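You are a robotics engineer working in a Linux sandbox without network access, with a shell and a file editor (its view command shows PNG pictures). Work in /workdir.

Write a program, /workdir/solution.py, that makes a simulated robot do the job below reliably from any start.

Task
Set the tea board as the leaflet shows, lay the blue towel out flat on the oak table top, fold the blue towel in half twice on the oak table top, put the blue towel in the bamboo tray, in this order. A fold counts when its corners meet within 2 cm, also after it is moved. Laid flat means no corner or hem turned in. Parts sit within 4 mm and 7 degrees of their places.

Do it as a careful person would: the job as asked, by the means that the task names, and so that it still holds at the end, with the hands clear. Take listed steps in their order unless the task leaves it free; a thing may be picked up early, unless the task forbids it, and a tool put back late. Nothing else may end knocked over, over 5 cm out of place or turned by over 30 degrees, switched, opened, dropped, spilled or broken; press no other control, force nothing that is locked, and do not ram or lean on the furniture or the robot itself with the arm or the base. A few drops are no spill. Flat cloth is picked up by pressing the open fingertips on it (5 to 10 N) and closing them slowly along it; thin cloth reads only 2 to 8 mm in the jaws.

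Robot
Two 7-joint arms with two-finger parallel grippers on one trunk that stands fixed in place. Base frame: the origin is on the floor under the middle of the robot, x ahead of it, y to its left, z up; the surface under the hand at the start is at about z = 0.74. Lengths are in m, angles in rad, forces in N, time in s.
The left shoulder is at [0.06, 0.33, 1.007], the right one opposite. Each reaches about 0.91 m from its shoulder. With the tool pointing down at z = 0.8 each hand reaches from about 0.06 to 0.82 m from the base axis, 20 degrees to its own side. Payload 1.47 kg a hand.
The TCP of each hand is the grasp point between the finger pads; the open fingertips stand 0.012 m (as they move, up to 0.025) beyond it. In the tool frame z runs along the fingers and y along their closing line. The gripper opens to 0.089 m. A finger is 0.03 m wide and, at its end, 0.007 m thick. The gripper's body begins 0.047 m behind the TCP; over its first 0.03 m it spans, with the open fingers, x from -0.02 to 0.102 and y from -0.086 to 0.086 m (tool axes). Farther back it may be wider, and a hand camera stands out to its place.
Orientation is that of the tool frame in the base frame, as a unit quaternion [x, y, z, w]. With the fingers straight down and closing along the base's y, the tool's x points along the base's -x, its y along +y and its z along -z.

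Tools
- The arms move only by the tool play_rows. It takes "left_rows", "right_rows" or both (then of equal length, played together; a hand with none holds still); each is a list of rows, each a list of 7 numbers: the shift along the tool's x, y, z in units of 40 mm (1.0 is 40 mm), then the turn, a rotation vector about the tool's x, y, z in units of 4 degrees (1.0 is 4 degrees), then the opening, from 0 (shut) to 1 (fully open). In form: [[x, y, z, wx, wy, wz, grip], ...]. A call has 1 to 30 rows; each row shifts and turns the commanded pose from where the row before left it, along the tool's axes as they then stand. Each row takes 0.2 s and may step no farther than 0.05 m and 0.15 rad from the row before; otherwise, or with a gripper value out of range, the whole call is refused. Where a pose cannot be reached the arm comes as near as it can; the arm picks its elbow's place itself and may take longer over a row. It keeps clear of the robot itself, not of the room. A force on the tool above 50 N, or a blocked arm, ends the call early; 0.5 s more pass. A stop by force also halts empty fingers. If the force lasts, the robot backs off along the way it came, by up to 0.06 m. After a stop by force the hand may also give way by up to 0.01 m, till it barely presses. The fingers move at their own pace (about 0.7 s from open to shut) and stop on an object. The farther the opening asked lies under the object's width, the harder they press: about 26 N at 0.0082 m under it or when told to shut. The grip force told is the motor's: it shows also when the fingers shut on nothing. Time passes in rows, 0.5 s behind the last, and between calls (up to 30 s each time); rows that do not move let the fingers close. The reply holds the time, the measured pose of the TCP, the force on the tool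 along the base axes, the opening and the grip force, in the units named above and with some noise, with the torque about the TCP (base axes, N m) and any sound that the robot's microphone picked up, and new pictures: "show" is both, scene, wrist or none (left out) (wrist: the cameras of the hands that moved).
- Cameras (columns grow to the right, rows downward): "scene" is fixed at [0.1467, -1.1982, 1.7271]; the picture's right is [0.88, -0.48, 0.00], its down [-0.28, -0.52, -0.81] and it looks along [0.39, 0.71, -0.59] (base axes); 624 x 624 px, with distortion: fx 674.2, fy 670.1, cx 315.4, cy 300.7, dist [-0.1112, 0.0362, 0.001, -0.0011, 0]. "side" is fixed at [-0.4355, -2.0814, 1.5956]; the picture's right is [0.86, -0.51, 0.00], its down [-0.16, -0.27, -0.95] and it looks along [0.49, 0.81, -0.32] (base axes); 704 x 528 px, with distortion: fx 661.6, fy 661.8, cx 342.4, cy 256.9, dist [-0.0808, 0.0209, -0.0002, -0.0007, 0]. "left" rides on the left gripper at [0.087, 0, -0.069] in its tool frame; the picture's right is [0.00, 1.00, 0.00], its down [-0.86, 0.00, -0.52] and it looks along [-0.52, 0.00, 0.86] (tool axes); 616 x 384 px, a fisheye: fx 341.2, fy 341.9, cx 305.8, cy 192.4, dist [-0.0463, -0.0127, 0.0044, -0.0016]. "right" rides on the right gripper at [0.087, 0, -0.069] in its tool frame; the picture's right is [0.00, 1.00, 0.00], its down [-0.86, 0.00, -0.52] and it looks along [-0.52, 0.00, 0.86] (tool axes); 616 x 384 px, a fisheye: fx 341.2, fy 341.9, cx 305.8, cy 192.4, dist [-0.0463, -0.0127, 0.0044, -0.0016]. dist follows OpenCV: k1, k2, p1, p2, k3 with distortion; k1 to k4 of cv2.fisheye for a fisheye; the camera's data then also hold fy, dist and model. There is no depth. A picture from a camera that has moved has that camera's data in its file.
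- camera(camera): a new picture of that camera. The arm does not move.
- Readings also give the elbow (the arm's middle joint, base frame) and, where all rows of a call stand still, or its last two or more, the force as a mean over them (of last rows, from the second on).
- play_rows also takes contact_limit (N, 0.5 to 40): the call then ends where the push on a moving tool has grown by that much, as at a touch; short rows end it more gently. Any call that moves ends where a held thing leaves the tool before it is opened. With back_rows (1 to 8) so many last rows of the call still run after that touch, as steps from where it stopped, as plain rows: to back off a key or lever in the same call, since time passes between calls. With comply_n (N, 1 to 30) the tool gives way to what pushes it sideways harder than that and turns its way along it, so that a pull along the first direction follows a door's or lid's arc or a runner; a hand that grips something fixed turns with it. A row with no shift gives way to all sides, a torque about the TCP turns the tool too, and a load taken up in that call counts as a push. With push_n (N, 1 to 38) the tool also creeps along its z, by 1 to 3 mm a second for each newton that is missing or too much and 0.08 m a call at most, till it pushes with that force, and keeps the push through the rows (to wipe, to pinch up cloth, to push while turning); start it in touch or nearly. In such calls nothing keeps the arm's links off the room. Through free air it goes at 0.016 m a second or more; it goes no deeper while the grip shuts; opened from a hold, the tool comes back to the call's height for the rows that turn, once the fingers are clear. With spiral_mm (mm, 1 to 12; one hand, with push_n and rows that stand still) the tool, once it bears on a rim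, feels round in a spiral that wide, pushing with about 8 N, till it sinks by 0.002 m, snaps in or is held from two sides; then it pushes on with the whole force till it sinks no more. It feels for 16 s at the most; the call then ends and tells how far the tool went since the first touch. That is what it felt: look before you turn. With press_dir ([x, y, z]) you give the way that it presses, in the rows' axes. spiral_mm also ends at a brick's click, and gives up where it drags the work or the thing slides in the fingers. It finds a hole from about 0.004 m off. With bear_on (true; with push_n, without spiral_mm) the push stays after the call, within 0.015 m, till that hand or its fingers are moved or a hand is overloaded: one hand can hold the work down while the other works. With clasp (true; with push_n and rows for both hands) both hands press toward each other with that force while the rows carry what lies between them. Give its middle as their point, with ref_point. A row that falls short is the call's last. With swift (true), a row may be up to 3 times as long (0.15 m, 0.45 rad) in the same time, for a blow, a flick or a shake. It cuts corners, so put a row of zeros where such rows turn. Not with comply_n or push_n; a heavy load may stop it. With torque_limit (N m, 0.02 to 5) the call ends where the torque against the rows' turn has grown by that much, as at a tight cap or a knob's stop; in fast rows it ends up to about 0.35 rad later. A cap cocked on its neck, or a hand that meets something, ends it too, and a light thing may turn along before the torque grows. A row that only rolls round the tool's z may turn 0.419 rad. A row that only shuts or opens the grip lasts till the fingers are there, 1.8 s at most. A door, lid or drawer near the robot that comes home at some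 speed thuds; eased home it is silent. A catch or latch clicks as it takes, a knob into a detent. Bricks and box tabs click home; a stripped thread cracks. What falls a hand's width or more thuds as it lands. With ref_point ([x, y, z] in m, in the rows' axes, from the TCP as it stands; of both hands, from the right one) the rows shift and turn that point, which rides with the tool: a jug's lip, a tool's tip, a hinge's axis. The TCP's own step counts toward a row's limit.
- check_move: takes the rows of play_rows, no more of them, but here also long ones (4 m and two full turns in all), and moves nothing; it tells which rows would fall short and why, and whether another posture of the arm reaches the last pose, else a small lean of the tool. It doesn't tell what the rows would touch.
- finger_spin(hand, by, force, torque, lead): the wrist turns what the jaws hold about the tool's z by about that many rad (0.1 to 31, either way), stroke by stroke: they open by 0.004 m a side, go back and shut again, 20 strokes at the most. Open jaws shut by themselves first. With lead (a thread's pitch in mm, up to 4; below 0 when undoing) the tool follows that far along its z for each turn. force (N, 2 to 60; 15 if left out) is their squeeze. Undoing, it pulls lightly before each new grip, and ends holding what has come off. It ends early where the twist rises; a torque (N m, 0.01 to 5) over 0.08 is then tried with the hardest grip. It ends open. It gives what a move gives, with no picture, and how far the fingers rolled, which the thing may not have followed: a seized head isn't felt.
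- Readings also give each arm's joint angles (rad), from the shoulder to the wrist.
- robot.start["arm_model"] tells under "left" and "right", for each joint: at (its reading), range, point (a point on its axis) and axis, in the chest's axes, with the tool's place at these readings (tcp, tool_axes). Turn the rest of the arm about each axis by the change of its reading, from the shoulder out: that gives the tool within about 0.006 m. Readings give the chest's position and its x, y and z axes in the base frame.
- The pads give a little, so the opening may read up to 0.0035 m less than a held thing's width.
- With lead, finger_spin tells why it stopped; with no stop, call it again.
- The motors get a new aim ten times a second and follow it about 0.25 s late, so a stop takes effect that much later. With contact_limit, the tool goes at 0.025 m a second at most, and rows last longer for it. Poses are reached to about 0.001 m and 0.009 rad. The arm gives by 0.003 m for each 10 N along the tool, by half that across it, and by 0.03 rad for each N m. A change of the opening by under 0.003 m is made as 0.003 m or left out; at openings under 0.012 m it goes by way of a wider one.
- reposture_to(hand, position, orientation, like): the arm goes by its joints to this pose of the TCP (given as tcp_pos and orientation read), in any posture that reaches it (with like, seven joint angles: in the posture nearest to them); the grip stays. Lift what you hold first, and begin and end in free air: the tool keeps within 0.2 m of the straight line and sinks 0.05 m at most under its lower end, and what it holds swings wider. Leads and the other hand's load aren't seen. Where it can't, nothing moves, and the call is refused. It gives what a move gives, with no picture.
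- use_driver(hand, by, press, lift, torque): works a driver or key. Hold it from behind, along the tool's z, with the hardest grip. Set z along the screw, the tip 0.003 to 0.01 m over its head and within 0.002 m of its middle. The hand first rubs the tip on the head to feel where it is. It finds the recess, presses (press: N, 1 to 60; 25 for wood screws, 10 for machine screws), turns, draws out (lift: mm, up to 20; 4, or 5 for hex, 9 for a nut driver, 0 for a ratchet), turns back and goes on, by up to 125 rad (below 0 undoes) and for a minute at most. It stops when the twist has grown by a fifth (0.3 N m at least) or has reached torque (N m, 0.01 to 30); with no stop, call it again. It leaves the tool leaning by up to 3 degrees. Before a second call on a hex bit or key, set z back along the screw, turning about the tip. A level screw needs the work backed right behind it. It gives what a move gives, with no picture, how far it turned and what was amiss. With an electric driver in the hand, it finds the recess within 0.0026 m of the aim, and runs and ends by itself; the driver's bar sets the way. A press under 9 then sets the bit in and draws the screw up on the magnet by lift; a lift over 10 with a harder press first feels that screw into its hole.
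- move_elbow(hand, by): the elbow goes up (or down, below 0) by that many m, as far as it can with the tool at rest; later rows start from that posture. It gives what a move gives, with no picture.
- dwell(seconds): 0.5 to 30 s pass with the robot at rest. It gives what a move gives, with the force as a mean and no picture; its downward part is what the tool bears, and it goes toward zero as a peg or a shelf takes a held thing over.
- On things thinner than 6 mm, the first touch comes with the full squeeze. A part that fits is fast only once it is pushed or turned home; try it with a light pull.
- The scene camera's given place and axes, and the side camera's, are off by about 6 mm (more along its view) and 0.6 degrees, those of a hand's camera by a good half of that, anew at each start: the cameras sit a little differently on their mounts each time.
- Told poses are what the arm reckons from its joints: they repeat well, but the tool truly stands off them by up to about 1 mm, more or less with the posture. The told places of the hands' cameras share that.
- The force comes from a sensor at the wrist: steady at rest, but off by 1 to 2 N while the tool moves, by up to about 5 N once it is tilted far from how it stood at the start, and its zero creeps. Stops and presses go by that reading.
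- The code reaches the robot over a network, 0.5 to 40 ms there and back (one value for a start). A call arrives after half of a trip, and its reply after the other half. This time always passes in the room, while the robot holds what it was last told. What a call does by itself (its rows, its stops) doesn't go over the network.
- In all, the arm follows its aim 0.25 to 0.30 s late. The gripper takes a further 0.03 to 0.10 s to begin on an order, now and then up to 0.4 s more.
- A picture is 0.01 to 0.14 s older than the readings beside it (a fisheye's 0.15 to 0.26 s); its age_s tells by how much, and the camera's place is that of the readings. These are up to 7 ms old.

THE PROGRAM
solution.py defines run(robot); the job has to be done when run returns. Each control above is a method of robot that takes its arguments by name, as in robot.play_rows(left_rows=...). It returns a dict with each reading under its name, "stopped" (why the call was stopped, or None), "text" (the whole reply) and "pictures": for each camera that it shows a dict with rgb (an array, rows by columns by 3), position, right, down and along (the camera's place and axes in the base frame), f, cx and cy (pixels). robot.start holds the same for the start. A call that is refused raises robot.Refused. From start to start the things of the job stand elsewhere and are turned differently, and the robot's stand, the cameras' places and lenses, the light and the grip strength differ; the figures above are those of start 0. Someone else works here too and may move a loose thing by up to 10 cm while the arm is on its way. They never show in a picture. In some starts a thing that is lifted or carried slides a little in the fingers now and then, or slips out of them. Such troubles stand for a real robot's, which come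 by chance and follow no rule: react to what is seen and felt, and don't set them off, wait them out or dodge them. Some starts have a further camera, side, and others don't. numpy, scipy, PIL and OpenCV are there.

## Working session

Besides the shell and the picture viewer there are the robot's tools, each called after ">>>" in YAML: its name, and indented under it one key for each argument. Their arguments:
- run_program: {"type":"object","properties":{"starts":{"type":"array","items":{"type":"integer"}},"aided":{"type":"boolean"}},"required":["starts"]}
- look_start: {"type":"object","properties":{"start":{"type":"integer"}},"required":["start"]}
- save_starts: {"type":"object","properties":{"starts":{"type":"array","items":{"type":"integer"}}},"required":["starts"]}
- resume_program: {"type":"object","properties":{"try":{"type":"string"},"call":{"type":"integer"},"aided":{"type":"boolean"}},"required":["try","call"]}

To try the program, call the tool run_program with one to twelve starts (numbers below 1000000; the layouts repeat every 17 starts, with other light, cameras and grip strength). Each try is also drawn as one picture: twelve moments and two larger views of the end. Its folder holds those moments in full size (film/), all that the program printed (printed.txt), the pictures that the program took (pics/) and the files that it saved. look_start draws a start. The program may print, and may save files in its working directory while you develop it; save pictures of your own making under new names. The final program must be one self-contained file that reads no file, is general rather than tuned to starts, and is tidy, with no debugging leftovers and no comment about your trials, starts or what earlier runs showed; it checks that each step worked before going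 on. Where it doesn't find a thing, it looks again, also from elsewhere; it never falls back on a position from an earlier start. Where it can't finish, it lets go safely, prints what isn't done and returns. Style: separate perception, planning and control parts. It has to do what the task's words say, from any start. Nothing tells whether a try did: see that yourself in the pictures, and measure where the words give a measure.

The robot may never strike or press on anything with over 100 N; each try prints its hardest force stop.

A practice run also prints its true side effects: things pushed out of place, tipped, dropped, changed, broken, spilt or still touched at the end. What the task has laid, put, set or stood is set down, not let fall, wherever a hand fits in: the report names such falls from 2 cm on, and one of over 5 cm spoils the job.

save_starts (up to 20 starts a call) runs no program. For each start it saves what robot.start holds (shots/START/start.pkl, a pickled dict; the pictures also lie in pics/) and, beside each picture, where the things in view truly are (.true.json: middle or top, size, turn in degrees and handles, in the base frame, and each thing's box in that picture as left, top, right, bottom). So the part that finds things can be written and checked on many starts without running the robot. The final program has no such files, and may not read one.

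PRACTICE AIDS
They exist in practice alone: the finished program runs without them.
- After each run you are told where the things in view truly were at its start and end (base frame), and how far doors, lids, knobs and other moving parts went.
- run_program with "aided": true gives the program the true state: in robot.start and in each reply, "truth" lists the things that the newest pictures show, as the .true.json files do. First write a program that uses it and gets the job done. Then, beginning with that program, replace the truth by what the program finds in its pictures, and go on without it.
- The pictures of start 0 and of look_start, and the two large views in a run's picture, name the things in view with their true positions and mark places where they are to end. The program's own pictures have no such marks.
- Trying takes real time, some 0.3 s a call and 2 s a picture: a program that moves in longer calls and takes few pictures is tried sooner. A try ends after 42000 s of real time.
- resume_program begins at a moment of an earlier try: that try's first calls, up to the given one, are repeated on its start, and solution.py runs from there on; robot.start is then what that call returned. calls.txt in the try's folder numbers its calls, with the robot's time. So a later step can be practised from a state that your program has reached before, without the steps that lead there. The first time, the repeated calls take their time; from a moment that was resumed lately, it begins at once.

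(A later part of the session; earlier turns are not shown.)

View /tmp/a.png

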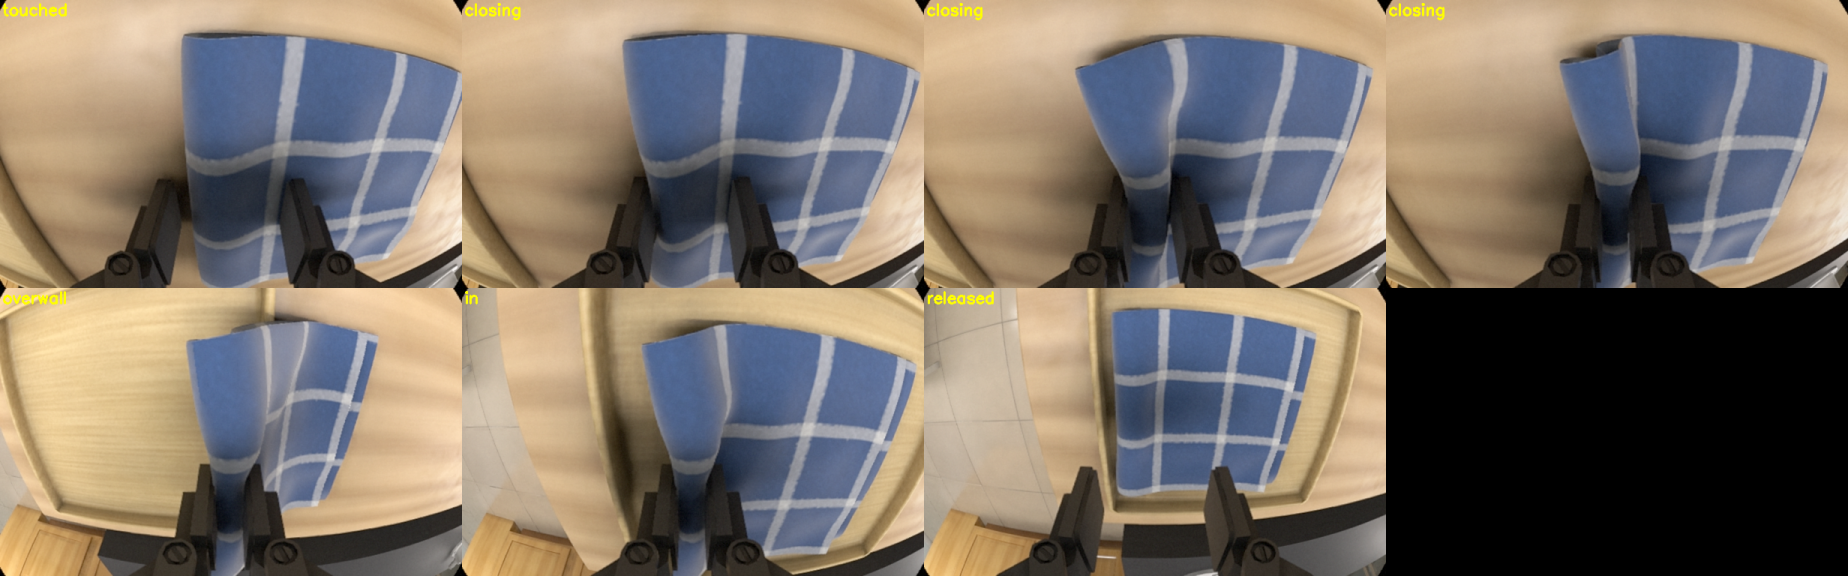

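```bash
cd /workdir && cat parts/44_cloth_plan.py
```

```text
# ---------------------------------------------------------------- planning: handling the towel

TIP = finger_reach(0.0)
NEAREST = 0.22              # that a hand on the table should come to its shoulder


@dataclass
class Hold:
    """Where the open fingertips land: to either side of a point, along a way. With a tilt the
    hand leans, so that the finger behind bears too when it lands beside the cloth."""
    point: np.ndarray
    way: float
    opening: float
    tilt: float = 0.0
    push: float = 7.0

    def pose(self, yaw, z):
        pose = Pose(at(self.point, z), yaw, self.tilt * heading(self.way))
        return pose.shifted(-finger_reach(self.opening) * pose.axes[:, 2])


def edge_hold(point, inward, depth):
    """One finger lands on the table beside the outline, the other at some depth within it."""
    return Hold(point + (depth - 0.012) / 2 * heading(inward), inward, depth + 0.012, 0.03)


@dataclass
class Lay:
    """A place for cloth of some length, and the way along which the hands drag it there.
    At the end they lean by lean, with the fingers pointing back along the cloth. At first they
    lean by slant, so that one end of the lower hem touches down before the other."""
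    length: float
    held: float             # of the length, in and beyond the jaws
    lean: float
    onward: float = 0.0     # how far the hands go on along the table afterward
    slide: float = 0.075    # how far the lower hem is dragged
    middle: np.ndarray = field(default_factory=lambda: np.zeros(2))
    way: float = 0.0
    slant: np.ndarray = field(default_factory=lambda: np.zeros(2))
    merit: float = 0.0
    over_rim: str = None    # the hand whose end of the cloth comes to rest on the tray's rim

    LEANS = (0.0, 0.0, 0.0, 0.2, 0.7, 1.0)
    SLANTS = (1.0, 1.0, 1.0, 1.0, 0.5, 0.0)

    def track(self):
        """The way of the fingertips, or of the point between them, with heights over the table.
        It sinks slowly while the lower hem touches down, so that this trails and isn't tucked under."""
        free, last = self.length - self.held, self.length / 2 - self.held
        first = last - free - self.slide
        stops = ((first, free + 0.028), (first + 0.028, free), (first + 0.078, free - 0.012), (first + 0.133, free - 0.032),
                 (last - 0.025, 0.05), (last, 0.014))
        return np.array([at(self.middle + ahead * heading(self.way), height + 0.03 * share * norm(self.slant))
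                         for (ahead, height), share in zip(stops, self.SLANTS)])

    def leans(self):
        return [slant * self.slant - share * self.lean * heading(self.way) for share, slant in zip(self.LEANS, self.SLANTS)]

    def across(self):
        """From the right hand to the left one."""
        side = left_of(heading(self.way))
        return side if side[1] > 0 else -side

    def ends(self, hand, hands, z):
        """Where one of the hands has its fingertips at first, and at the very last."""
        aside = self.across() * math.copysign(SIDE / 2 - 0.03, SHOULDER[hand][1]) * (len(hands) == 2)
        return self.track()[[0, -1]] + at([aside, aside + self.onward * heading(self.way)], z)


@dataclass
class Grasp:
    """Holds for one hand or both, the yaws to take them at, and how far the hands turn afterward."""
    holds: dict
    yaws: dict
    turn: float
    merit: float


class Surroundings:
    """The bare table that the towel may lie on, the things that the hands must keep clear of,
    and the places that a hand has failed to get to."""

    def __init__(self, table, board, tray, clutter, z, barred):
        self.z, self.barred, self.tray = z, barred, tray
        rim, outs = tray.rim(41)
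        self.clutter = np.vstack([clutter] + [at(rim + side * 0.003 * outs, z + TRAY_RIM) for side in (-1, 1)])
        self.inland = table.inland()
        on_board = np.all(abs(turned(MAP_GRID - board.middle[:2], -board.yaw)) < BOARD_SIZE / 2, -1)
        free = table.surface() & (self.inland > 0.005) & ~on_board & (tray.beyond(MAP_GRID) > 0.003)
        self.room = (ndimage.distance_transform_edt(free) - ndimage.distance_transform_edt(~free) - 0.5) * MAP_STEP

    def room_at(self, points):
        """How far points are from anything but bare table."""
        return self.room[map_cells(points)]

    def inland_at(self, points):
        return self.inland[map_cells(points)]

    def is_barred(self, hand, hold):
        """Whether the hand has failed to get there, or might pinch the tray's wall through the cloth."""
        swept = hold.point + np.linspace(-0.5, 0.5, 9)[:, None] * hold.opening * heading(hold.way)
        return (abs(self.tray.beyond(swept)).min() < 0.02
                or any(hand == other and norm(hold.point - place) < 0.02 for other, place in self.barred))


def fingertips_at(hand, place, yaw, lean=(0.0, 0.0)):
    """The pose with the shut fingertips at a place, leaning outward if the arm needs that."""
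    outward = unit(place[:2] - SHOULDER[hand][:2])
    for angle in np.arange(0.0, 1.2, 0.05):
        pose = Pose(place, yaw, np.asarray(lean) + outward * angle)
        pose = pose.shifted(-TIP * pose.axes[:, 2])
        if arm_stretch(hand, pose) < EASY_STRETCH + 0.03 * (place[2] < 0.8):
            break
    return pose


def closing_line(pose, way):
    """The level line that a hand's fingers close along, in the sense nearer to a way."""
    line = unit(at(pose.axes[:, 1], 0.0))
    return line * np.sign(line[:2] @ heading(way))


def hand_points(pose, opening):
    """Points all over a hand, as clutter for the other one."""
    shares = np.array(list(itertools.product((0, 0.5, 1), (0, 1), (0, 0.5, 1))))
    local = np.vstack([low + shares * (high - low) for low, high in hand_boxes(opening)])
    return pose.p + np.vstack([local, local * [1, -1, 1]]) @ pose.axes.T


def arms_apart(places):
    """How far the right arm stays to the right of the left hand, and the left arm to the left of the right one."""
    gaps = []
    for hand, side in (("right", 1), ("left", -1)):
        arm, other = places[hand] - SHOULDER[hand][:2], places[OTHER[hand]] - SHOULDER[hand][:2]
        beyond = other @ unit(arm) > norm(arm)
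        gaps.append(norm(other - arm) if beyond else side * other @ left_of(unit(arm)))
    return min(gaps)


def plan_lay(around, hands, lay, width, ways):
    """The lay at its best place and along the best of the ways; or None. With no width, the cloth
    hangs from a tip. It stays over the table all the while, in case it slips."""
    half, along = lay.length / 2, np.linspace(0, 1, 7)[:, None]
    edge = np.array([[half, 0], [half, width / 2], [-half, width / 2], [-half, 0]] if width else
                    [[half, 0], [half, 0.03], [-0.3 * half, 0.11], [-half, 0.02]])
    shape = np.vstack([a + along * (b - a) for a, b in zip(edge, edge[1:])])
    shape = np.vstack([shape, shape * [1, -1], shape * [1, 0]])
    slid = shape[shape[:, 0] < -0.9 * half] - [lay.slide, 0.0]
    middles = MAP_GRID[::2][around.room[::2] > 0.07]

    def merits(way):
        hung = middles[:, None] + turned(slid, way)
        room = np.hstack([around.room_at(middles[:, None] + turned(shape, way)), around.room_at(hung) + 0.03])
        merit = (-10 * np.mean(np.maximum(0.05 - room, 0) ** 2, 1) / 0.05 - 4 * np.maximum(0.008 - room.min(1), 0)
                 - np.maximum(0.05 - around.inland_at(hung).min(1), 0) - 0.02 * abs(math.sin(way)) * (len(hands) == 2))
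        for hand in SHOULDER:
            merit -= 0.5 * (np.linalg.norm(middles - SHOULDER[hand][:2], axis=1) - 0.62).clip(0)
        for hand in hands:
            ends = replace(lay, way=way).ends(hand, hands, 0.0)
            for place, limit, swing in zip(ends, (0.66 - 0.5 * (lay.length - SIDE), 0.67), (0.0, 0.2 * lay.lean)):
                reach = np.linalg.norm(middles + place[:2] + swing * heading(way) - SHOULDER[hand][:2], axis=1)
                merit -= np.maximum(reach - limit, NEAREST + swing - reach).clip(0) + 0.02 * reach / len(hands)
        return merit

    def hands_fit(placed):
        return all(max(hand_room(fingertips_at(hand, placed.ends(hand, hands, around.z)[1], placed.way + side, placed.leans()[-1]),
                                 0.04, around.clutter) for side in (-math.pi / 2, math.pi / 2)) > 0.009 for hand in hands)

    table = np.array([merits(way) for way in ways])
    ranked = zip(*np.unravel_index(np.argsort(-table, axis=None)[:3000:6], table.shape))
    return next(filter(hands_fit, (replace(lay, middle=middles[j], way=ways[i], merit=table[i, j]) for i, j in ranked)), None)


def plan_grasp(holds, around, yaws_now, turn=0.0, lay=None):
    """The best yaws for holds, such that the hands still fit when they have turned by turn and
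    stand at the end of the lay. The merit is the least room; None if there is none."""
    def options(hand):
        hold, found = holds[hand], []
        for yaw in wrap(hold.way + math.pi / 2, math.pi) + math.pi * np.arange(-3, 4):
            first = last = hold.pose(yaw, around.z)
            if lay:
                last = fingertips_at(hand, lay.ends(hand, holds, around.z)[1], yaw + turn, lay.leans()[-1])
            if wrist_allows(hand, first) and wrist_allows(hand, last) and not around.is_barred(hand, hold):
                room = min(3 * hand_room(first, hold.opening, around.clutter) - 0.009,
                           3 * hand_room(last, 0.04, around.clutter) - 0.009,
                           FULL_STRETCH - arm_stretch(hand, first), norm(hold.point - SHOULDER[hand][:2]) - NEAREST + 0.02)
                found.append((first, last, room))
        return found

    best = None
    for choice in itertools.product(*map(options, holds)):
        room = min(0.03, *(room for _, _, room in choice))
        if len(choice) == 2:
            opening = max(hold.opening for hold in holds.values())
            room = min(room, *(hand_room(choice[0][k], opening, hand_points(choice[1][k], opening)) - 0.012 for k in (0, 1)))
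        yaws = {hand: first.yaw for hand, (first, _, _) in zip(holds, choice)}
        merit = room - 0.0005 * sum(abs(yaws[hand] - yaws_now[hand]) for hand in holds)
        if room > 0 and (best is None or merit > best.merit):
            best = Grasp(holds, yaws, turn, merit)
    return best


# ---------------------------------------------------------------- planning: spreading the towel

def spread_lay(length):
    return Lay(length, 0.028, 0.0, onward=0.024)


def hold_at(cloth, index, depth):
    return edge_hold(cloth.outline[index], angle_of(cloth.inward[index]), depth)


def corner_holds(cloth, corner, side, depth):
    """Holds on one side of a corner (0 is the counterclockwise one), each with its worth."""
    inward = angle_of(corner.sides[side]) + (math.pi / 2, -math.pi / 2)[side]
    for inset, worth in ((0.022, 1.0), (0.036, 0.7), (0.052, 0.4)):
        distances = np.linalg.norm(cloth.outline - corner.point - (inset + 0.4 * corner.missing) * corner.sides[side], axis=1)
        index = np.argmin(distances)
        if inset < 0.03 or (distances[index] < 0.005 and cloth.inward[index] @ heading(inward) > 0.92):
            yield edge_hold(cloth.outline[index], inward, depth), worth


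def hold_pairs(cloth, depth):
    """Pairs of holds as (worth, hold, hold, whether both are at corners). Hung from the two ends
    of a hem the towel comes flat; from a corner and another place it shows that corner's neighbour."""
    def is_direct(first, last):
        way = cloth.stretch(first, last)
        return len(way) * cloth.PACE < 1.15 * norm(cloth.outline[way[0]] - cloth.outline[way[-1]]) + 0.02

    straight = np.exp(-(ndimage.maximum_filter1d(abs(cloth.bends(7)), 11, mode="wrap") / 0.7) ** 2)
    for a, b in itertools.permutations(cloth.corners, 2):
        apart, direct = norm(a.point - b.point), is_direct(a.index, b.index)
        if 0.14 < apart < SIDE + 0.02:
            worth = a.chance * b.chance * (1.0 if direct else 0.55) * min(1.0, 0.2 + 3 * apart)
            for (first, x), (second, y) in itertools.product(corner_holds(cloth, a, 0, depth), corner_holds(cloth, b, 1, depth)):
                yield worth * x * y, first, second, direct and apart > SIDE - 0.04
    for corner, side in itertools.product(cloth.corners, (0, 1)):
        for index in range(0, len(cloth.outline), 6):
            ends = (corner.index, index) if side == 0 else (index, corner.index)
            way, apart = cloth.stretch(*ends), norm(cloth.outline[index] - corner.point)
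            if 0.14 < apart < SIDE and len(way) < 0.55 * len(cloth.outline):
                on_hem = cloth.hem[way].mean() * cloth.hem[index] * is_direct(*ends)
                worth = (corner.chance * straight[index] * (0.08 + 0.14 * cloth.level[index] + 1.5 * apart * on_hem)
                         * min(1.0, 0.3 / (len(way) * cloth.PACE)))
                for first, x in corner_holds(cloth, corner, side, depth):
                    yield worth * x, first, hold_at(cloth, index, depth), False


def plan_two_hand_spread(cloth, around, yaws_now, depth):
    """A grasp and a lay that drags the cloth after the hands without turning it over; or None."""
    lays, best, best_worth = {}, None, 0.015
    for worth, a, b, whole_hem in sorted(hold_pairs(cloth, depth), key=lambda pair: -pair[0])[:150]:
        for right, left in ((a, b), (b, a)):
            across = left.point - right.point
            if worth <= best_worth or unit(across)[1] < -0.35 or arms_apart({"left": left.point, "right": right.point}) < 0.115:
                continue
            way = 0.0 if (cloth.middle - right.point) @ left_of(across) > 0 else math.pi
            if (way, whole_hem) not in lays:
                lays[way, whole_hem] = plan_lay(around, list(SHOULDER), spread_lay(SIDE if whole_hem else SIDE + 0.04), SIDE,
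                                                way + np.radians(np.arange(-20, 21, 5)))
            lay = lays[way, whole_hem]
            if lay is None:
                continue
            turn = wrap(angle_of(lay.across()) - angle_of(across))
            grasp = plan_grasp({"right": right, "left": left}, around, yaws_now, turn, lay)
            merit = grasp and worth * (0.85 + 5 * grasp.merit) * (1 - 0.1 * abs(turn)) * math.exp(2 * lay.merit)
            if grasp and merit > best_worth:
                best, best_worth = (grasp, lay), merit
    return best


def plan_turn(hand, hold, facing, lay, around, yaws_now):
    """A grasp for one hand, which then turns what faces one way into the way of the lay; or None."""
    turn = wrap(lay.way - facing)
    grasps = [plan_grasp({hand: hold}, around, yaws_now, choice, lay) for choice in (turn, turn - math.copysign(2 * math.pi, turn))]
    return max(filter(None, grasps), key=lambda grasp: grasp.merit - 0.003 * abs(grasp.turn), default=None)


def best_plan(plans):
    return max((plan for plan in plans if plan[0]), default=None,
               key=lambda plan: plan[0].merit + plan[1].merit - 0.004 * abs(plan[0].turn))


def plan_tip_lay(around, hand):
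    return plan_lay(around, [hand], spread_lay(1.3 * SIDE), 0.0, np.radians(np.arange(0, 360, 15)))


def plan_hanging(holds, around, yaws_now, middle):
    """A grasp for one hand at the worthiest hold that it can take, and a lay; or None."""
    lays = {hand: plan_tip_lay(around, hand) for hand in SHOULDER}
    for _, hold in sorted(holds, key=lambda entry: -entry[0]):
        plan = best_plan((plan_turn(hand, hold, angle_of(hold.point - middle), lay, around, yaws_now), lay)
                         for hand, lay in lays.items() if lay)
        if plan:
            return plan
    return None


def plan_one_hand_spread(cloth, around, yaws_now, depth):
    """Like plan_two_hand_spread, for one hand: hung from one tip, all of the cloth comes loose."""
    holds = [(worth * (0.2 + corner.chance + max(0.0, corner.sides[0] @ corner.sides[1])), hold)
             for corner in cloth.corners for side in (0, 1) for hold, worth in corner_holds(cloth, corner, side, depth)]
    holds += [(0.1 * cloth.level[index], hold_at(cloth, index, depth)) for index in range(0, len(cloth.outline), 12)]
    return plan_hanging(holds, around, yaws_now, cloth.middle)


def plan_unfold(open_side, cloth, around, yaws_now, opening):
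    """The same for a towel that lies in layers, which are thought to be loose toward open_side.
    A small pinch on top of them takes only the uppermost."""
    holds = [(unit(corner.point - cloth.middle) @ heading(open_side),
              Hold(corner.point + 0.042 * unit(corner.sides.sum(0)), angle_of(side), opening))
             for corner in cloth.corners for side in corner.sides]
    holds += [(-1.0, Hold(cloth.middle + 0.01 * way, angle_of(way), opening)) for way in spokes(6)]
    return plan_hanging(holds, around, yaws_now, cloth.middle)


def corner_strokes(frame, leeway):
    """Strokes out along the diagonal at the corners that look short."""
    inwards = [unit(frame.corners.mean(0) - corner) for corner in frame.corners]
    return [Hold(corner + 0.048 * inward, angle_of(inward), 0.08)
            for corner, inward, gap in zip(frame.corners, inwards, frame.gaps) if gap > leeway]


def hem_strokes(cloth, way, leeway):
    """Strokes across the hem that faces a way, where that looks short; the shortest place first."""
    found = []
    for share in np.linspace(0.15, 0.85, 8):
        near, far = cloth.frame.between(cloth.frame.facing(way), share)
        line = near + np.linspace(-0.015, 0.03, 46)[:, None] * unit(far - near)
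        point = line[np.argmax(cloth.at(cloth.mask * 1.0, line) > 0.5)]
        found.append((SIDE - norm(far - point) - 0.004 * abs(share - 0.5), Hold(point, angle_of(far - near), 0.05)))
    return [stroke for short, stroke in sorted(found, key=lambda entry: -entry[0]) if short > leeway]


def plan_stroke(stroke, around, yaws_now):
    grasps = [plan_grasp({hand: stroke}, around, yaws_now) for hand in SHOULDER]
    return max(filter(None, grasps), default=None,
               key=lambda grasp: grasp.merit - 0.05 * norm(stroke.point - SHOULDER[next(iter(grasp.holds))][:2]))


# ---------------------------------------------------------------- planning: folding and stowing
# The towel is folded by pinching up its middle line: the halves hang side by side and are laid down together.

FOLD_LEAN = 0.6
SECOND = {"holds": [(0.018, 0.052, 10), (0.07, 0.04, 14)]}


def plan_first_fold(cloth, around, yaws_now):
    """A grasp on both ends of a middle line of the flat towel, and a lay; or None."""
    lay = plan_lay(around, list(SHOULDER), Lay(SIDE / 2, 0.028, FOLD_LEAN), SIDE, np.radians(np.arange(-20, 21, 5)))
    plans = []
    for edge in (0, 1) if lay else ():
        lines = [cloth.frame.between(edge, share) for share in (0.085, 0.915)]
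        right, left = sorted((Hold(cloth.halfway(a, b), angle_of(b - a), 0.044) for a, b in lines),
                             key=lambda hold: hold.point[1])
        if arms_apart({"left": left.point, "right": right.point}) > 0.13:
            turn = wrap(angle_of(lay.across()) - angle_of(left.point - right.point))
            plans.append((plan_grasp({"right": right, "left": left}, around, yaws_now, turn, lay), lay))
    return best_plan(plans)


@dataclass
class Wall:
    """A side of the tray: the middle of its outer foot, and the way from there into the tray.
    The folded towel's spine is rested on it, so that a finger gets under all four layers."""
    foot: np.ndarray
    way: float

    SHORT = 0.06            # how far before the wall the fold is laid flat
    PINCHED, SCOOPED = 0.015, 0.021         # how much of the spine is in the jaws
    SCOOP_LEAN, SCOOP_OPENING = 0.7, 0.06

    def places(self, *stops):
        """Places by how far they are past the wall and over the table."""
        return np.array([at(self.foot + past * heading(self.way), height) for past, height in stops])

    def lean(self, angle):
        return -angle * heading(self.way)

    def lay(self, slide):
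        middle = self.foot - (self.SHORT + SIDE / 4) * heading(self.way)
        return Lay(SIDE / 2, self.PINCHED, FOLD_LEAN, slide=slide, middle=middle, way=self.way)

    def way_onto(self):
        """The fingertips' way from the end of the lay onto the rim."""
        return self.places((-0.025, TRAY_RIM + 0.016), (0.008, TRAY_RIM + 0.016), (0.014, TRAY_RIM + 0.009))

    def way_in(self):
        """The fingertips' way from the rim to where the towel lies in the middle of the tray."""
        end = TRAY_HALF + 0.005 + SIDE / 4 - self.SCOOPED
        return self.places((0.02, 0.05), (end - 0.025, 0.05), (end, TRAY_FLOOR + 0.016))

    def scoop_pose(self, tip, yaw, opening):
        """The leaning hand with the inner edge of its lower fingertip at a place."""
        pose = Pose(tip, yaw, self.lean(self.SCOOP_LEAN))
        across = at(-heading(self.way) * math.cos(self.SCOOP_LEAN), math.sin(self.SCOOP_LEAN))
        return pose.shifted(opening / 2 * across - finger_reach(opening) * pose.axes[:, 2])

    def way_under(self):
        """The lower fingertip's way down into the tray, under the spine and up with it."""
        return self.places((0.065, 0.07), (0.052, 0.022), (0.05, 0.013), (0.022, 0.013), (0.012, 0.02), (0.005, 0.029))


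def tray_walls(tray):
    return [Wall(tray.middle - (TRAY_HALF + 0.0025) * heading(way), way) for way in tray.yaw + np.arange(4) * math.pi / 2]


def lay_before(wall, hand, around):
    """The lay that ends before a wall, with as long a slide as there is room for. Its merit
    is zero if the longest one fits, and the arm reaches all the way."""
    def rated(slide):
        lay = wall.lay(slide)
        lying, dragged = (lay.middle + turned(plane_grid((-back, -SIDE / 4), (SIDE / 4, SIDE / 4 + 0.001), SIDE / 12), wall.way)
                          for back in (SIDE / 4 + 0.03, slide + 0.06))
        room = min(around.room_at(lying).min() - 0.008, around.room_at(dragged).min() + 0.01, around.inland_at(lay.track()[0]) - 0.03)
        reaches = [norm(place[:2] + swing * heading(wall.way) - SHOULDER[hand][:2])
                   for place, swing in ((lay.track()[0], 0.0), (wall.foot, 0.16), (wall.way_in()[-1], 0.13))]
        return replace(lay, merit=4 * min(room, 0.0) + min(0.0, 0.68 - max(reaches)) + min(0.0, min(reaches) - 0.27)
                       + 0.3 * (slide - 0.16))

    return max(map(rated, (0.16, 0.13, 0.1, 0.075)), key=lambda lay: lay.merit)


def plan_second_fold(cloth, spine, around, yaws_now, tray):
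    """Grasps for one hand across the middle of the once folded towel, a lay and the wall that it
    leads to; or None. The first fold faces the way spine. Only there must both layers rise
    together, so the first grasp raises a ridge from there, and the last one carries the towel."""
    edge = (cloth.frame.facing(spine) + 3) % 4
    holds = []
    for inset, opening, push in SECOND["holds"]:
        a, b = cloth.frame.between(edge, 1 - inset / cloth.frame.sides[edge])
        holds.append(Hold(cloth.halfway(a, b), angle_of(b - a), opening, push=push))
    plans = []
    for wall, hand in itertools.product(tray_walls(tray), SHOULDER):
        lay = lay_before(wall, hand, around)
        for side in (0.0, math.pi) if lay.merit > -0.18 else ():
            last = plan_turn(hand, holds[-1], holds[-1].way + side, lay, around, yaws_now)
            grasps = last and [plan_grasp({hand: hold}, around, last.yaws) for hold in holds[:-1]]
            if last and all(grasps):
                plans.append((last, replace(lay, slant=0.2 * heading(holds[-1].way + math.pi / 2 + last.turn)), grasps + [last], wall))
    return best_plan(plans)
```

```bash
cd /workdir && cat parts/80_towel.py parts/26_cloth_sight.py
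```

```text
# ---------------------------------------------------------------- the job: the towel

class Towel:
    """Spreads the towel, folds it twice and lays it in the tray. The right hand does the looking."""

    LOOKOUTS = ((0.42, 0.16), (0.4, -0.2), (0.3, 0.2), (0.55, 0.1), (0.45, -0.45))
    PATIENCE = 70           # how often the towel is taken up before it is folded as it lies
    STROKES = 5             # at most, after each lay

    def __init__(self, station, tea):
        self.station, self.arms, self.tea, self.z = station, station.arms, tea, station.z
        self.hands = ClothHands(station)
        self.cloth = self.tray = self.around = None
        self.place = tea.towel[:, :2].mean(0) if len(tea.towel) else np.array(self.LOOKOUTS[0])
        self.barred = []            # hands and the places that they have failed to get to
        self.spine = 0.0            # the way that the first fold faces
        self.open_side = 0.0        # and the way that the towel's own corners lie in the folded towel
        self.curled = None          # the way that the hem faces that was held last
        self.wall = self.stower = self.stow_yaw = None
        self.takes = self.misses = 0

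    def run(self):
        self.look()
        while True:
            self.spread()
            if self.fold_once() and self.fold_again() and self.stow():
                return
            if self.takes >= self.PATIENCE:
                raise Unfinished("the towel is not folded in the tray")
            self.loosen()

    def leeway(self, least):
        """What the checks let pass; it doubles over the last third of the patience."""
        return least * np.interp(self.takes / self.PATIENCE, (0.67, 1.0), (1.0, 2.0))

    # -- looking

    def view_of(self, place):
        """A picture from high over a place, with the left hand out of it."""
        out = place - SHOULDER["right"][:2]
        slope = 1.6 * max(0.0, norm(out) - 0.72)
        pose = looking_at(at(place - 0.07 * unit(out), self.z), 0.45, angle_of(out) - math.pi, 0.6 + slope)
        aside = np.array([0.36, np.clip(place[1] + 0.36, 0.45, 0.65), self.z + 0.28])
        self.station.travel({"right": pose, "left": Pose(aside, allowed_yaw("left", aside, self.arms.pose("left").yaw))},
                            {"right": MAX_OPENING}, rest=2, ceiling=0.15)
        view = self.station.view("right")
        self.station.table.add(view, self.z)
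        return view

    def find_tray(self):
        for place in ([] if self.tray is None else [self.tray.middle]) + [np.array(place) for place in self.LOOKOUTS]:
            found = find_tray(self.view_of(place), self.z)
            if found:
                self.tray = found
                return
        raise Unfinished("the tray was not found")

    def look(self, height=0.0):
        """Finds the towel, whose edges are at some height; the tray and the free room are brought up to date as well."""
        lookouts = iter(self.LOOKOUTS)
        for _ in range(len(self.LOOKOUTS) + 3):
            view = self.view_of(self.place)
            cloth = Cloth(view, self.z + height, self.place)
            moved, self.place = norm(cloth.middle - self.place), cloth.middle
            if cloth.whole or (cloth.found and moved < 0.02):
                break
            if not cloth.found:
                self.place = np.array(next(lookouts, self.LOOKOUTS[0]))
        if not cloth.found:
            raise Unfinished("the towel was not found")
        if self.tray is None or fit_tray(view, self.tray, self.z).quality < 0.6:
            self.tray = find_tray(view, self.z) or self.tray
        if self.tray is None:
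            self.find_tray()
        self.station.table.add_under(cloth.grid[cloth.mask][::5])
        self.tea.towel = np.zeros((0, 3))
        self.cloth = cloth
        self.around = Surroundings(self.station.table, self.tea.board, self.tray, self.tea.clutter(), self.z, self.barred)

    def still_there(self, grasp):
        """Whether a hand, over its hold, sees the towel where it was. Only the right camera's seat is known well."""
        hand = max(grasp.holds)
        radius, leeway = (0.14, 0.008) if self.cloth.frame and self.cloth.area > 0.4 * SIDE ** 2 else (0.06, 0.018)
        moved = self.cloth.moved(self.station.view(hand), grasp.holds[hand].point, radius, self.z)
        print("    moved", hand, round(moved * 1000, 1), round(leeway * 1000))
        return moved < max(leeway, 0.014 * (hand == "left")) + 0.003 * self.misses

    # -- handling

    def take(self, grasp):
        """Pinches the towel; if that fails, looks at it again."""
        self.takes += 1
        if not self.hands.approach(grasp):
            self.barred += [(hand, hold.point) for hand, hold in grasp.holds.items()]
        elif self.still_there(grasp):
            if self.hands.pinch(grasp):
                self.misses, self.barred = 0, []
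                return True
            self.hands.let_go()
        self.misses += 1
        self.look()
        return False

    def hang_and_lay(self, grasp, lay, speed):
        """Lays the held towel down, still holding it. True if it went as planned."""
        hands = self.hands
        if not hands.hang(lay, grasp.turn, speed):
            return False
        if len(hands.hands) == 2:
            hands.stretch(SIDE - 0.02)
        return hands.holding() == hands.hands and hands.lay_down(lay, speed)

    def put_down(self, lay):
        """Lets go of the towel, after bringing it down on the table if it is not there yet."""
        hands = self.hands
        if len(hands.holding()) == 1 < len(hands.hands):
            hands.hands = hands.holding()
            empty = OTHER[hands.hands[0]]
            self.station.travel({empty: self.station.home(empty, hands.ASIDE)})
            if hands.middle()[2] > self.z + 0.2:
                lay = plan_tip_lay(self.around, hands.hands[0]) or lay
                hands.lay_down(lay, 0.2)
        hands.set_down(lay.middle)
        self.place = lay.middle
        hands.let_go(lay.way)

    def lay_anew(self, *planners):
        """Hangs the towel up and lays it down as the first planner that finds a way says."""
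        depth = 0.036 + 0.012 * (self.misses % 3)
        plan = next(filter(None, (planner(self.cloth, self.around, self.hands.yaws(), depth) for planner in planners)), None)
        if plan is None:
            raise Unfinished("the towel lies where it cannot be taken")
        grasp, lay = plan
        if not self.take(grasp):
            return False
        self.place, self.curled = lay.middle, lay.way
        self.open_side += 2.0
        if not (self.hang_and_lay(grasp, lay, speed=0.2) and self.hands.tip_over(lay.way)):
            self.put_down(lay)
        self.look()
        return True

    def smooth(self, leeway, done):
        """Makes one stroke, as that may shift the towel; False if there is none left to make."""
        strokes = [(self.hands.smooth_hem, stroke) for stroke in hem_strokes(self.cloth, self.curled, leeway)] if self.curled is not None else []
        strokes += [(self.hands.smooth, stroke) for stroke in corner_strokes(self.cloth.frame, leeway)]
        for make, stroke in strokes:
            fresh = all(make != other or norm(stroke.point - self.cloth.middle - place) > 0.03 for other, place in done)
            grasp = fresh and plan_stroke(stroke, self.around, self.hands.yaws())
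            if grasp and self.hands.approach(grasp, shut=True):
                done.append((make, stroke.point - self.cloth.middle))
                make(grasp)
                self.look()
                return True
        return False

    # -- the steps

    def spread(self):
        """Lays the towel anew until it lies open, then smooths it. Where that gets no further,
        it is hung from one tip."""
        best, stalled, strokes = 0.0, 0.0, []
        while not self.cloth.is_flat(self.leeway(0.0075)):
            cloth = self.cloth
            if cloth.is_open() and len(strokes) < self.STROKES and self.smooth(self.leeway(0.0075), strokes):
                continue
            if self.takes >= self.PATIENCE:
                raise Unfinished("the towel did not come flat")
            if not self.misses:
                stalled = 0.0 if cloth.area > best + 0.004 else stalled + np.interp(cloth.area / SIDE ** 2, (0.7, 0.9), (1.0, 0.25))
                best = max(best, cloth.area)
            planners = [plan_two_hand_spread, plan_one_hand_spread, partial(plan_unfold, self.open_side)]
            if stalled >= 2 or self.misses >= 3:
                planners.insert(0, planners[1 if cloth.area > 0.55 * SIDE ** 2 or self.takes % 2 else 2])
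                best, stalled = 0.0, 0.0
            if self.lay_anew(*planners):
                strokes = []

    def loosen(self):
        """Undoes a fold that is not good enough, or moves an open towel that could not be folded where it lay."""
        unfold = partial(plan_unfold, self.open_side)
        for _ in range(3):
            if self.lay_anew(plan_two_hand_spread if self.cloth.is_open() else unfold, plan_one_hand_spread, unfold):
                return

    def fold_once(self):
        for _ in range(3):
            plan = self.cloth.is_open() and plan_first_fold(self.cloth, self.around, self.hands.yaws())
            if plan and self.take(plan[0]):
                done = self.hang_and_lay(*plan, speed=0.11)
                self.put_down(plan[1])
                self.spine, self.open_side = plan[1].way, plan[1].way + math.pi
                self.look(0.002)
                return done and self.is_folded(SIDE, SIDE / 2, 0.01)
        return False

    def fold_again(self):
        """Makes the second fold on the table, and leaves it leaning against a wall of the tray."""
        for _ in range(3):
            plan = self.is_folded(SIDE, SIDE / 2, 0.014) and plan_second_fold(self.cloth, self.spine, self.around, self.hands.yaws(), self.tray)
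            if plan and self.take(plan[2][0]):
                grasp, lay, grasps, self.wall = plan
                self.stower, = grasp.holds
                done = (all(map(self.hands.shift_grip, grasps[1:])) and self.hang_and_lay(grasp, lay, speed=0.11)
                        and self.hands.draw(self.wall, self.wall.way_onto(), [FOLD_LEAN] * 3))
                yaw = self.arms.pose(self.stower).yaw
                self.put_down(lay)
                self.place, self.stow_yaw = self.wall.foot - SIDE / 4 * heading(self.wall.way), yaw
                self.open_side = angle_of(-heading(self.wall.way) - heading(self.spine + grasp.turn))
                self.look(0.004)
                return done and self.is_folded(SIDE / 2, SIDE / 2, 0.013)
        return False

    def stow(self):
        hands, wall, hand = self.hands, self.wall, self.stower
        over = wall.scoop_pose(wall.way_under()[0] + self.z * UP, self.stow_yaw, wall.SCOOP_OPENING)
        done = self.station.travel({hand: over, OTHER[hand]: self.station.home(OTHER[hand], hands.ASIDE)},
                                   {hand: wall.SCOOP_OPENING}, rest=1, ceiling=0.15)
        if done:
            self.station.view(hand)
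            done = hands.scoop(hand, wall) and hands.draw(wall, wall.way_in(), (0.7, 0.6, 0.5))
            hands.let_go(wall.way)
        self.place = self.tray.middle
        self.look(TRAY_FLOOR + 0.004)
        return done and self.is_folded(SIDE / 2, SIDE / 2, 0.009) and self.tray.beyond(self.cloth.outline).max() < 0

    def is_folded(self, length, width, leeway):
        return self.cloth.misfit(length, width) < self.leeway(leeway)


# ---------------------------------------------------------------- perception: the towel

SIDE = 0.295
CHECK = SIDE / 6            # from one stripe to the next


@dataclass
class Corner:
    """Where two straight stretches of the outline meet; sides are their ways from there."""
    index: int
    point: np.ndarray
    sides: np.ndarray
    missing: float          # how far the cloth stays short of the point
    chance: float           # that it is one of the towel's own four


@dataclass
class Frame:
    """The four straight edges of a spread or folded towel. Corners go counterclockwise; gaps tell
    how far the cloth stays short of each, and ragged how far the outline strays from the edges."""
    corners: np.ndarray
    gaps: np.ndarray
    ragged: float

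    @property
    def sides(self):
        return np.linalg.norm(np.roll(self.corners, -1, 0) - self.corners, axis=1)

    def facing(self, way):
        """The edge that faces a way best; an edge has the number of its first corner."""
        edges = np.roll(self.corners, -1, 0) - self.corners
        return int(np.argmax(edges @ left_of(heading(way)) / self.sides))

    def between(self, edge, share):
        """The ends of a line from an edge to the opposite one, at a share of that edge's length."""
        a, b, c, d = np.roll(self.corners, -edge, 0)
        return a + share * (b - a), d + share * (c - d)


class Cloth:
    """The towel as one picture shows it, mapped onto the plane of the table."""

    STEP = 0.0015
    PACE = 0.002            # between the points of the outline

    def __init__(self, view, z, near):
        self.view, self.low = view, np.asarray(near[:2]) - 0.36
        self.grid = plane_grid(self.low, self.low + 0.72, self.STEP)
        self.tones, self.seen = view.sample(at(self.grid, z + 0.002))
        blue = ndimage.binary_opening(self.seen & (self.tones[..., 2] < -0.6), np.ones((2, 2)))
        pale = self.seen & (self.tones[..., 2] < -0.25) & (ndimage.distance_transform_edt(~blue) * self.STEP < 0.012)
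        self.mask = ndimage.binary_fill_holes(biggest_patch(ndimage.binary_opening(pale, np.ones((3, 3)))))
        self.area = self.mask.sum() * self.STEP ** 2
        self.found = self.area > 0.003
        self.whole = self.found and bool(self.seen[ndimage.binary_dilation(self.mask, np.ones((5, 5)))].all())
        self.middle = self.grid[self.mask].mean(0) if self.found else np.asarray(near[:2])
        if self.found:
            self.red = self.tones[..., 0] + self.tones[..., 1]
            inside = ndimage.distance_transform_edt(self.mask) * self.STEP > 0.0095
            self.slopes = [ndimage.gaussian_filter(self.red, 1.0, order=order) * inside for order in ((1, 0), (0, 1))]
            self.outline = self._outline()
            self.along = self._chords(-7, 7)
            self.inward = turned(self.along, math.pi / 2)
            self.hem, self.level = self._look_inward()
            self.corners = self._corners()
            self.frame = self._frame()

    def at(self, image, points):
        cells = (np.asarray(points) - self.low) / self.STEP
        return ndimage.map_coordinates(image, np.moveaxis(cells, -1, 0), order=1, mode="nearest")

    def stretch(self, first, last):
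        """The indices of the outline from first to last, counterclockwise."""
        return np.arange(first, first + (last - first) % len(self.outline) + 1) % len(self.outline)

    def bends(self, reach):
        """How far the outline turns to the left at each point, judged over reach points to either side."""
        before, after = self._chords(-reach, 0), self._chords(0, reach)
        return wrap(np.arctan2(after[:, 1], after[:, 0]) - np.arctan2(before[:, 1], before[:, 0]))

    def _chords(self, first, last):
        chords = np.roll(self.outline, -last, 0) - np.roll(self.outline, -first, 0)
        return chords / np.maximum(np.linalg.norm(chords, axis=1, keepdims=True), 1e-9)

    def _outline(self):
        """Evenly spaced points round the cloth, counterclockwise."""
        line = max(cv2.findContours(self.mask.astype(np.uint8), cv2.RETR_EXTERNAL, cv2.CHAIN_APPROX_NONE)[0], key=len)
        line = ndimage.gaussian_filter1d(self.low + line[:, 0, ::-1] * self.STEP, 1.0, axis=0, mode="wrap")
        line = np.vstack([line, line[:1]])
        run = np.append(0, np.cumsum(np.linalg.norm(np.diff(line, axis=0), axis=1)))
        marks = np.arange(0, run[-1], self.PACE)
        return np.stack([np.interp(marks, run, line[:, k]) for k in (0, 1)], -1)

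    def _look_inward(self):
        """How much each point of the outline looks like a hem, and how level the cloth lies there.

        The stripes meet a hem squarely and keep a check's width from it; at a fold they don't.
        Level cloth is of a deeper blue than sloping cloth.
        """
        points = self.outline[:, None] + np.linspace(0.011, 0.034, 9)[:, None] * self.inward[:, None]
        across = sum(self.at(slope, points) * self.inward[:, k:k + 1] for k, slope in enumerate(self.slopes))
        crossings = ndimage.uniform_filter1d((across ** 2).mean(1), 21, mode="wrap")
        depth = ndimage.minimum_filter(ndimage.uniform_filter(self.tones[..., 1] + self.tones[..., 2], 3), 5)
        deepest = np.percentile(depth[self.mask], 10)
        level = np.clip(1 - (self.at(depth, points) - deepest) / 0.35, 0, 1).mean(1)
        return 1 / (1 + (crossings / 0.002) ** 2), ndimage.uniform_filter1d(level, 15, mode="wrap")

    def _corners(self):
        bends, count, corners = self.bends(16), len(self.outline), []
        for i in np.flatnonzero((bends == ndimage.maximum_filter1d(bends, 25, mode="wrap")) & (bends > 0.95)):
            arms = [self.outline[(i + sign * np.arange(6, 23)) % count] for sign in (1, -1)]
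            sides = np.array([unit(arm[-5:].mean(0) - arm[:5].mean(0)) for arm in arms])
            angle = math.atan2(sides[1] @ left_of(sides[0]), sides[0] @ sides[1])
            if 0.4 < angle < 2.2:
                first, second = arms[0].mean(0), arms[1].mean(0)
                point = first + sides[0] * np.linalg.solve(sides.T, second - first)[0]
                missing = np.linalg.norm(self.outline - point, axis=1).min()
                corners.append(Corner(int(i), point, sides, missing, self._chance(point, sides, angle, missing)))
        return corners

    def _chance(self, point, sides, angle, missing):
        """The towel's own corners are square and sharp, stick far out, and are plain blue up to
        the first stripe."""
        patch = point + plane_grid((0, 0), (0.057, 0.057), 0.002) @ sides
        red = self.at(self.red, patch)
        stripe = max(line[21:28].max() - line[6:17].max() for line in (red[:, 5:17].mean(1), red[5:17].mean(0)))
        pattern = np.hypot(*(self.at(slope, patch[5:16, 5:16]) for slope in self.slopes)).mean()
        out = norm(point - self.middle) / np.linalg.norm(self.outline - self.middle, axis=1).max()
        odds = (2.3 * stripe - 1.3 * math.log(pattern + 0.005) - 190 * missing - 2.1 * abs(angle - math.pi / 2)
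                + 3.9 * out - 6.8)
        return 1 / (1 + math.exp(-odds))

    def _frame(self):
        """None, unless the cloth is roughly a rectangle."""
        box = cv2.boxPoints(cv2.minAreaRect((self.outline * 1000).astype(np.float32))).astype(float) / 1000
        box = box if (box[2] - box[1]) @ left_of(box[1] - box[0]) > 0 else box[::-1]
        if self.area < 0.8 * norm(box[1] - box[0]) * norm(box[2] - box[1]):
            return None
        normals, offsets = [], []
        for a, b in zip(box, np.roll(box, -1, 0)):
            inward = left_of(unit(b - a))
            on_edge = (abs((self.outline - (a + b) / 2) @ unit(b - a)) < 0.38 * norm(b - a)) & (self.inward @ inward > 0.6)
            if on_edge.sum() < 10:
                return None
            line = cv2.fitLine(self.outline[on_edge].astype(np.float32), cv2.DIST_L1, 0, 1e-4, 1e-3).ravel().astype(float)
            normals.append(left_of(line[:2]) * np.sign(left_of(line[:2]) @ inward))
            offsets.append(normals[-1] @ line[2:])
        corners = np.array([np.linalg.solve([normals[i - 1], normals[i]], [offsets[i - 1], offsets[i]]) for i in range(4)])
        gaps = np.linalg.norm(self.outline[:, None] - corners, axis=-1).min(0)
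        return Frame(corners, gaps, float(abs((self.outline @ np.transpose(normals) - offsets).min(1)).max()))

    def halfway(self, first, last):
        """The middle of the cloth itself between points on opposite hems. It lies at the edge
        of the middle stripe, on the side of the hem that has a stripe of its own."""
        way, middle = unit(last - first), (first + last) / 2
        band = np.linspace(-0.018, 0.018, 19)[:, None] * left_of(way)
        shifts = np.arange(-0.02, 0.0201, 0.0005)
        teeth = shifts[:, None] + CHECK * np.arange(-1, 2)
        stripes = np.median(self.at(self.red, middle + teeth[..., None, None] * way + band), -1).sum(1)
        stripe = shifts[np.argmax(ndimage.gaussian_filter1d(stripes, 5.0, mode="nearest"))]
        blueness = self.tones[..., 0] - self.tones[..., 2]
        rim = np.arange(0.0, 0.0101, 0.001)[:, None, None] * way
        pale = [np.median(self.at(blueness, end + inward * rim + band), -1).max() for end, inward in ((first, 1), (last, -1))]
        return middle + (stripe + 0.003 * np.sign(pale[1] - pale[0])) * way

    def is_open(self):
        """Whether it lies in one layer, but for creases and curled corners."""
        return bool(self.whole and self.frame and self.area > 0.925 * SIDE ** 2 and self.frame.sides.min() > SIDE - 0.026
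                    and self.frame.ragged < 0.017)

    def is_flat(self, leeway=0.0075):
        return (self.is_open() and self.area > 0.97 * SIDE ** 2 and self.frame.sides.min() > SIDE - 1.5 * leeway
                and max(self.frame.ragged, self.frame.gaps.max()) < leeway)

    def misfit(self, length, width):
        """How far it is from a rectangle of that size. A layer that is out of line adds to the size."""
        if not (self.whole and self.frame):
            return math.inf
        sides = self.frame.sides
        return max(self.frame.ragged / 2, min(abs(sides - np.roll([length, width] * 2, shift)).max() for shift in (0, 1)))

    def moved(self, view, place, radius, z):
        """How far the outline round a place lies from where a closer view shows it."""
        near = np.linalg.norm(self.outline - place, axis=1) < radius
        offsets = np.arange(-0.02, 0.0201, 0.001)
        tones, seen = view.sample(at(self.outline[near, None] + offsets[:, None] * self.inward[near, None], z + 0.002))
        wrong = np.sum(((tones[..., 2] < -0.25) != (offsets > 0)) & seen, 1)[seen.mean(1) > 0.7] * 0.001
        return float(np.percentile(wrong, 65)) if len(wrong) else 0.0
```

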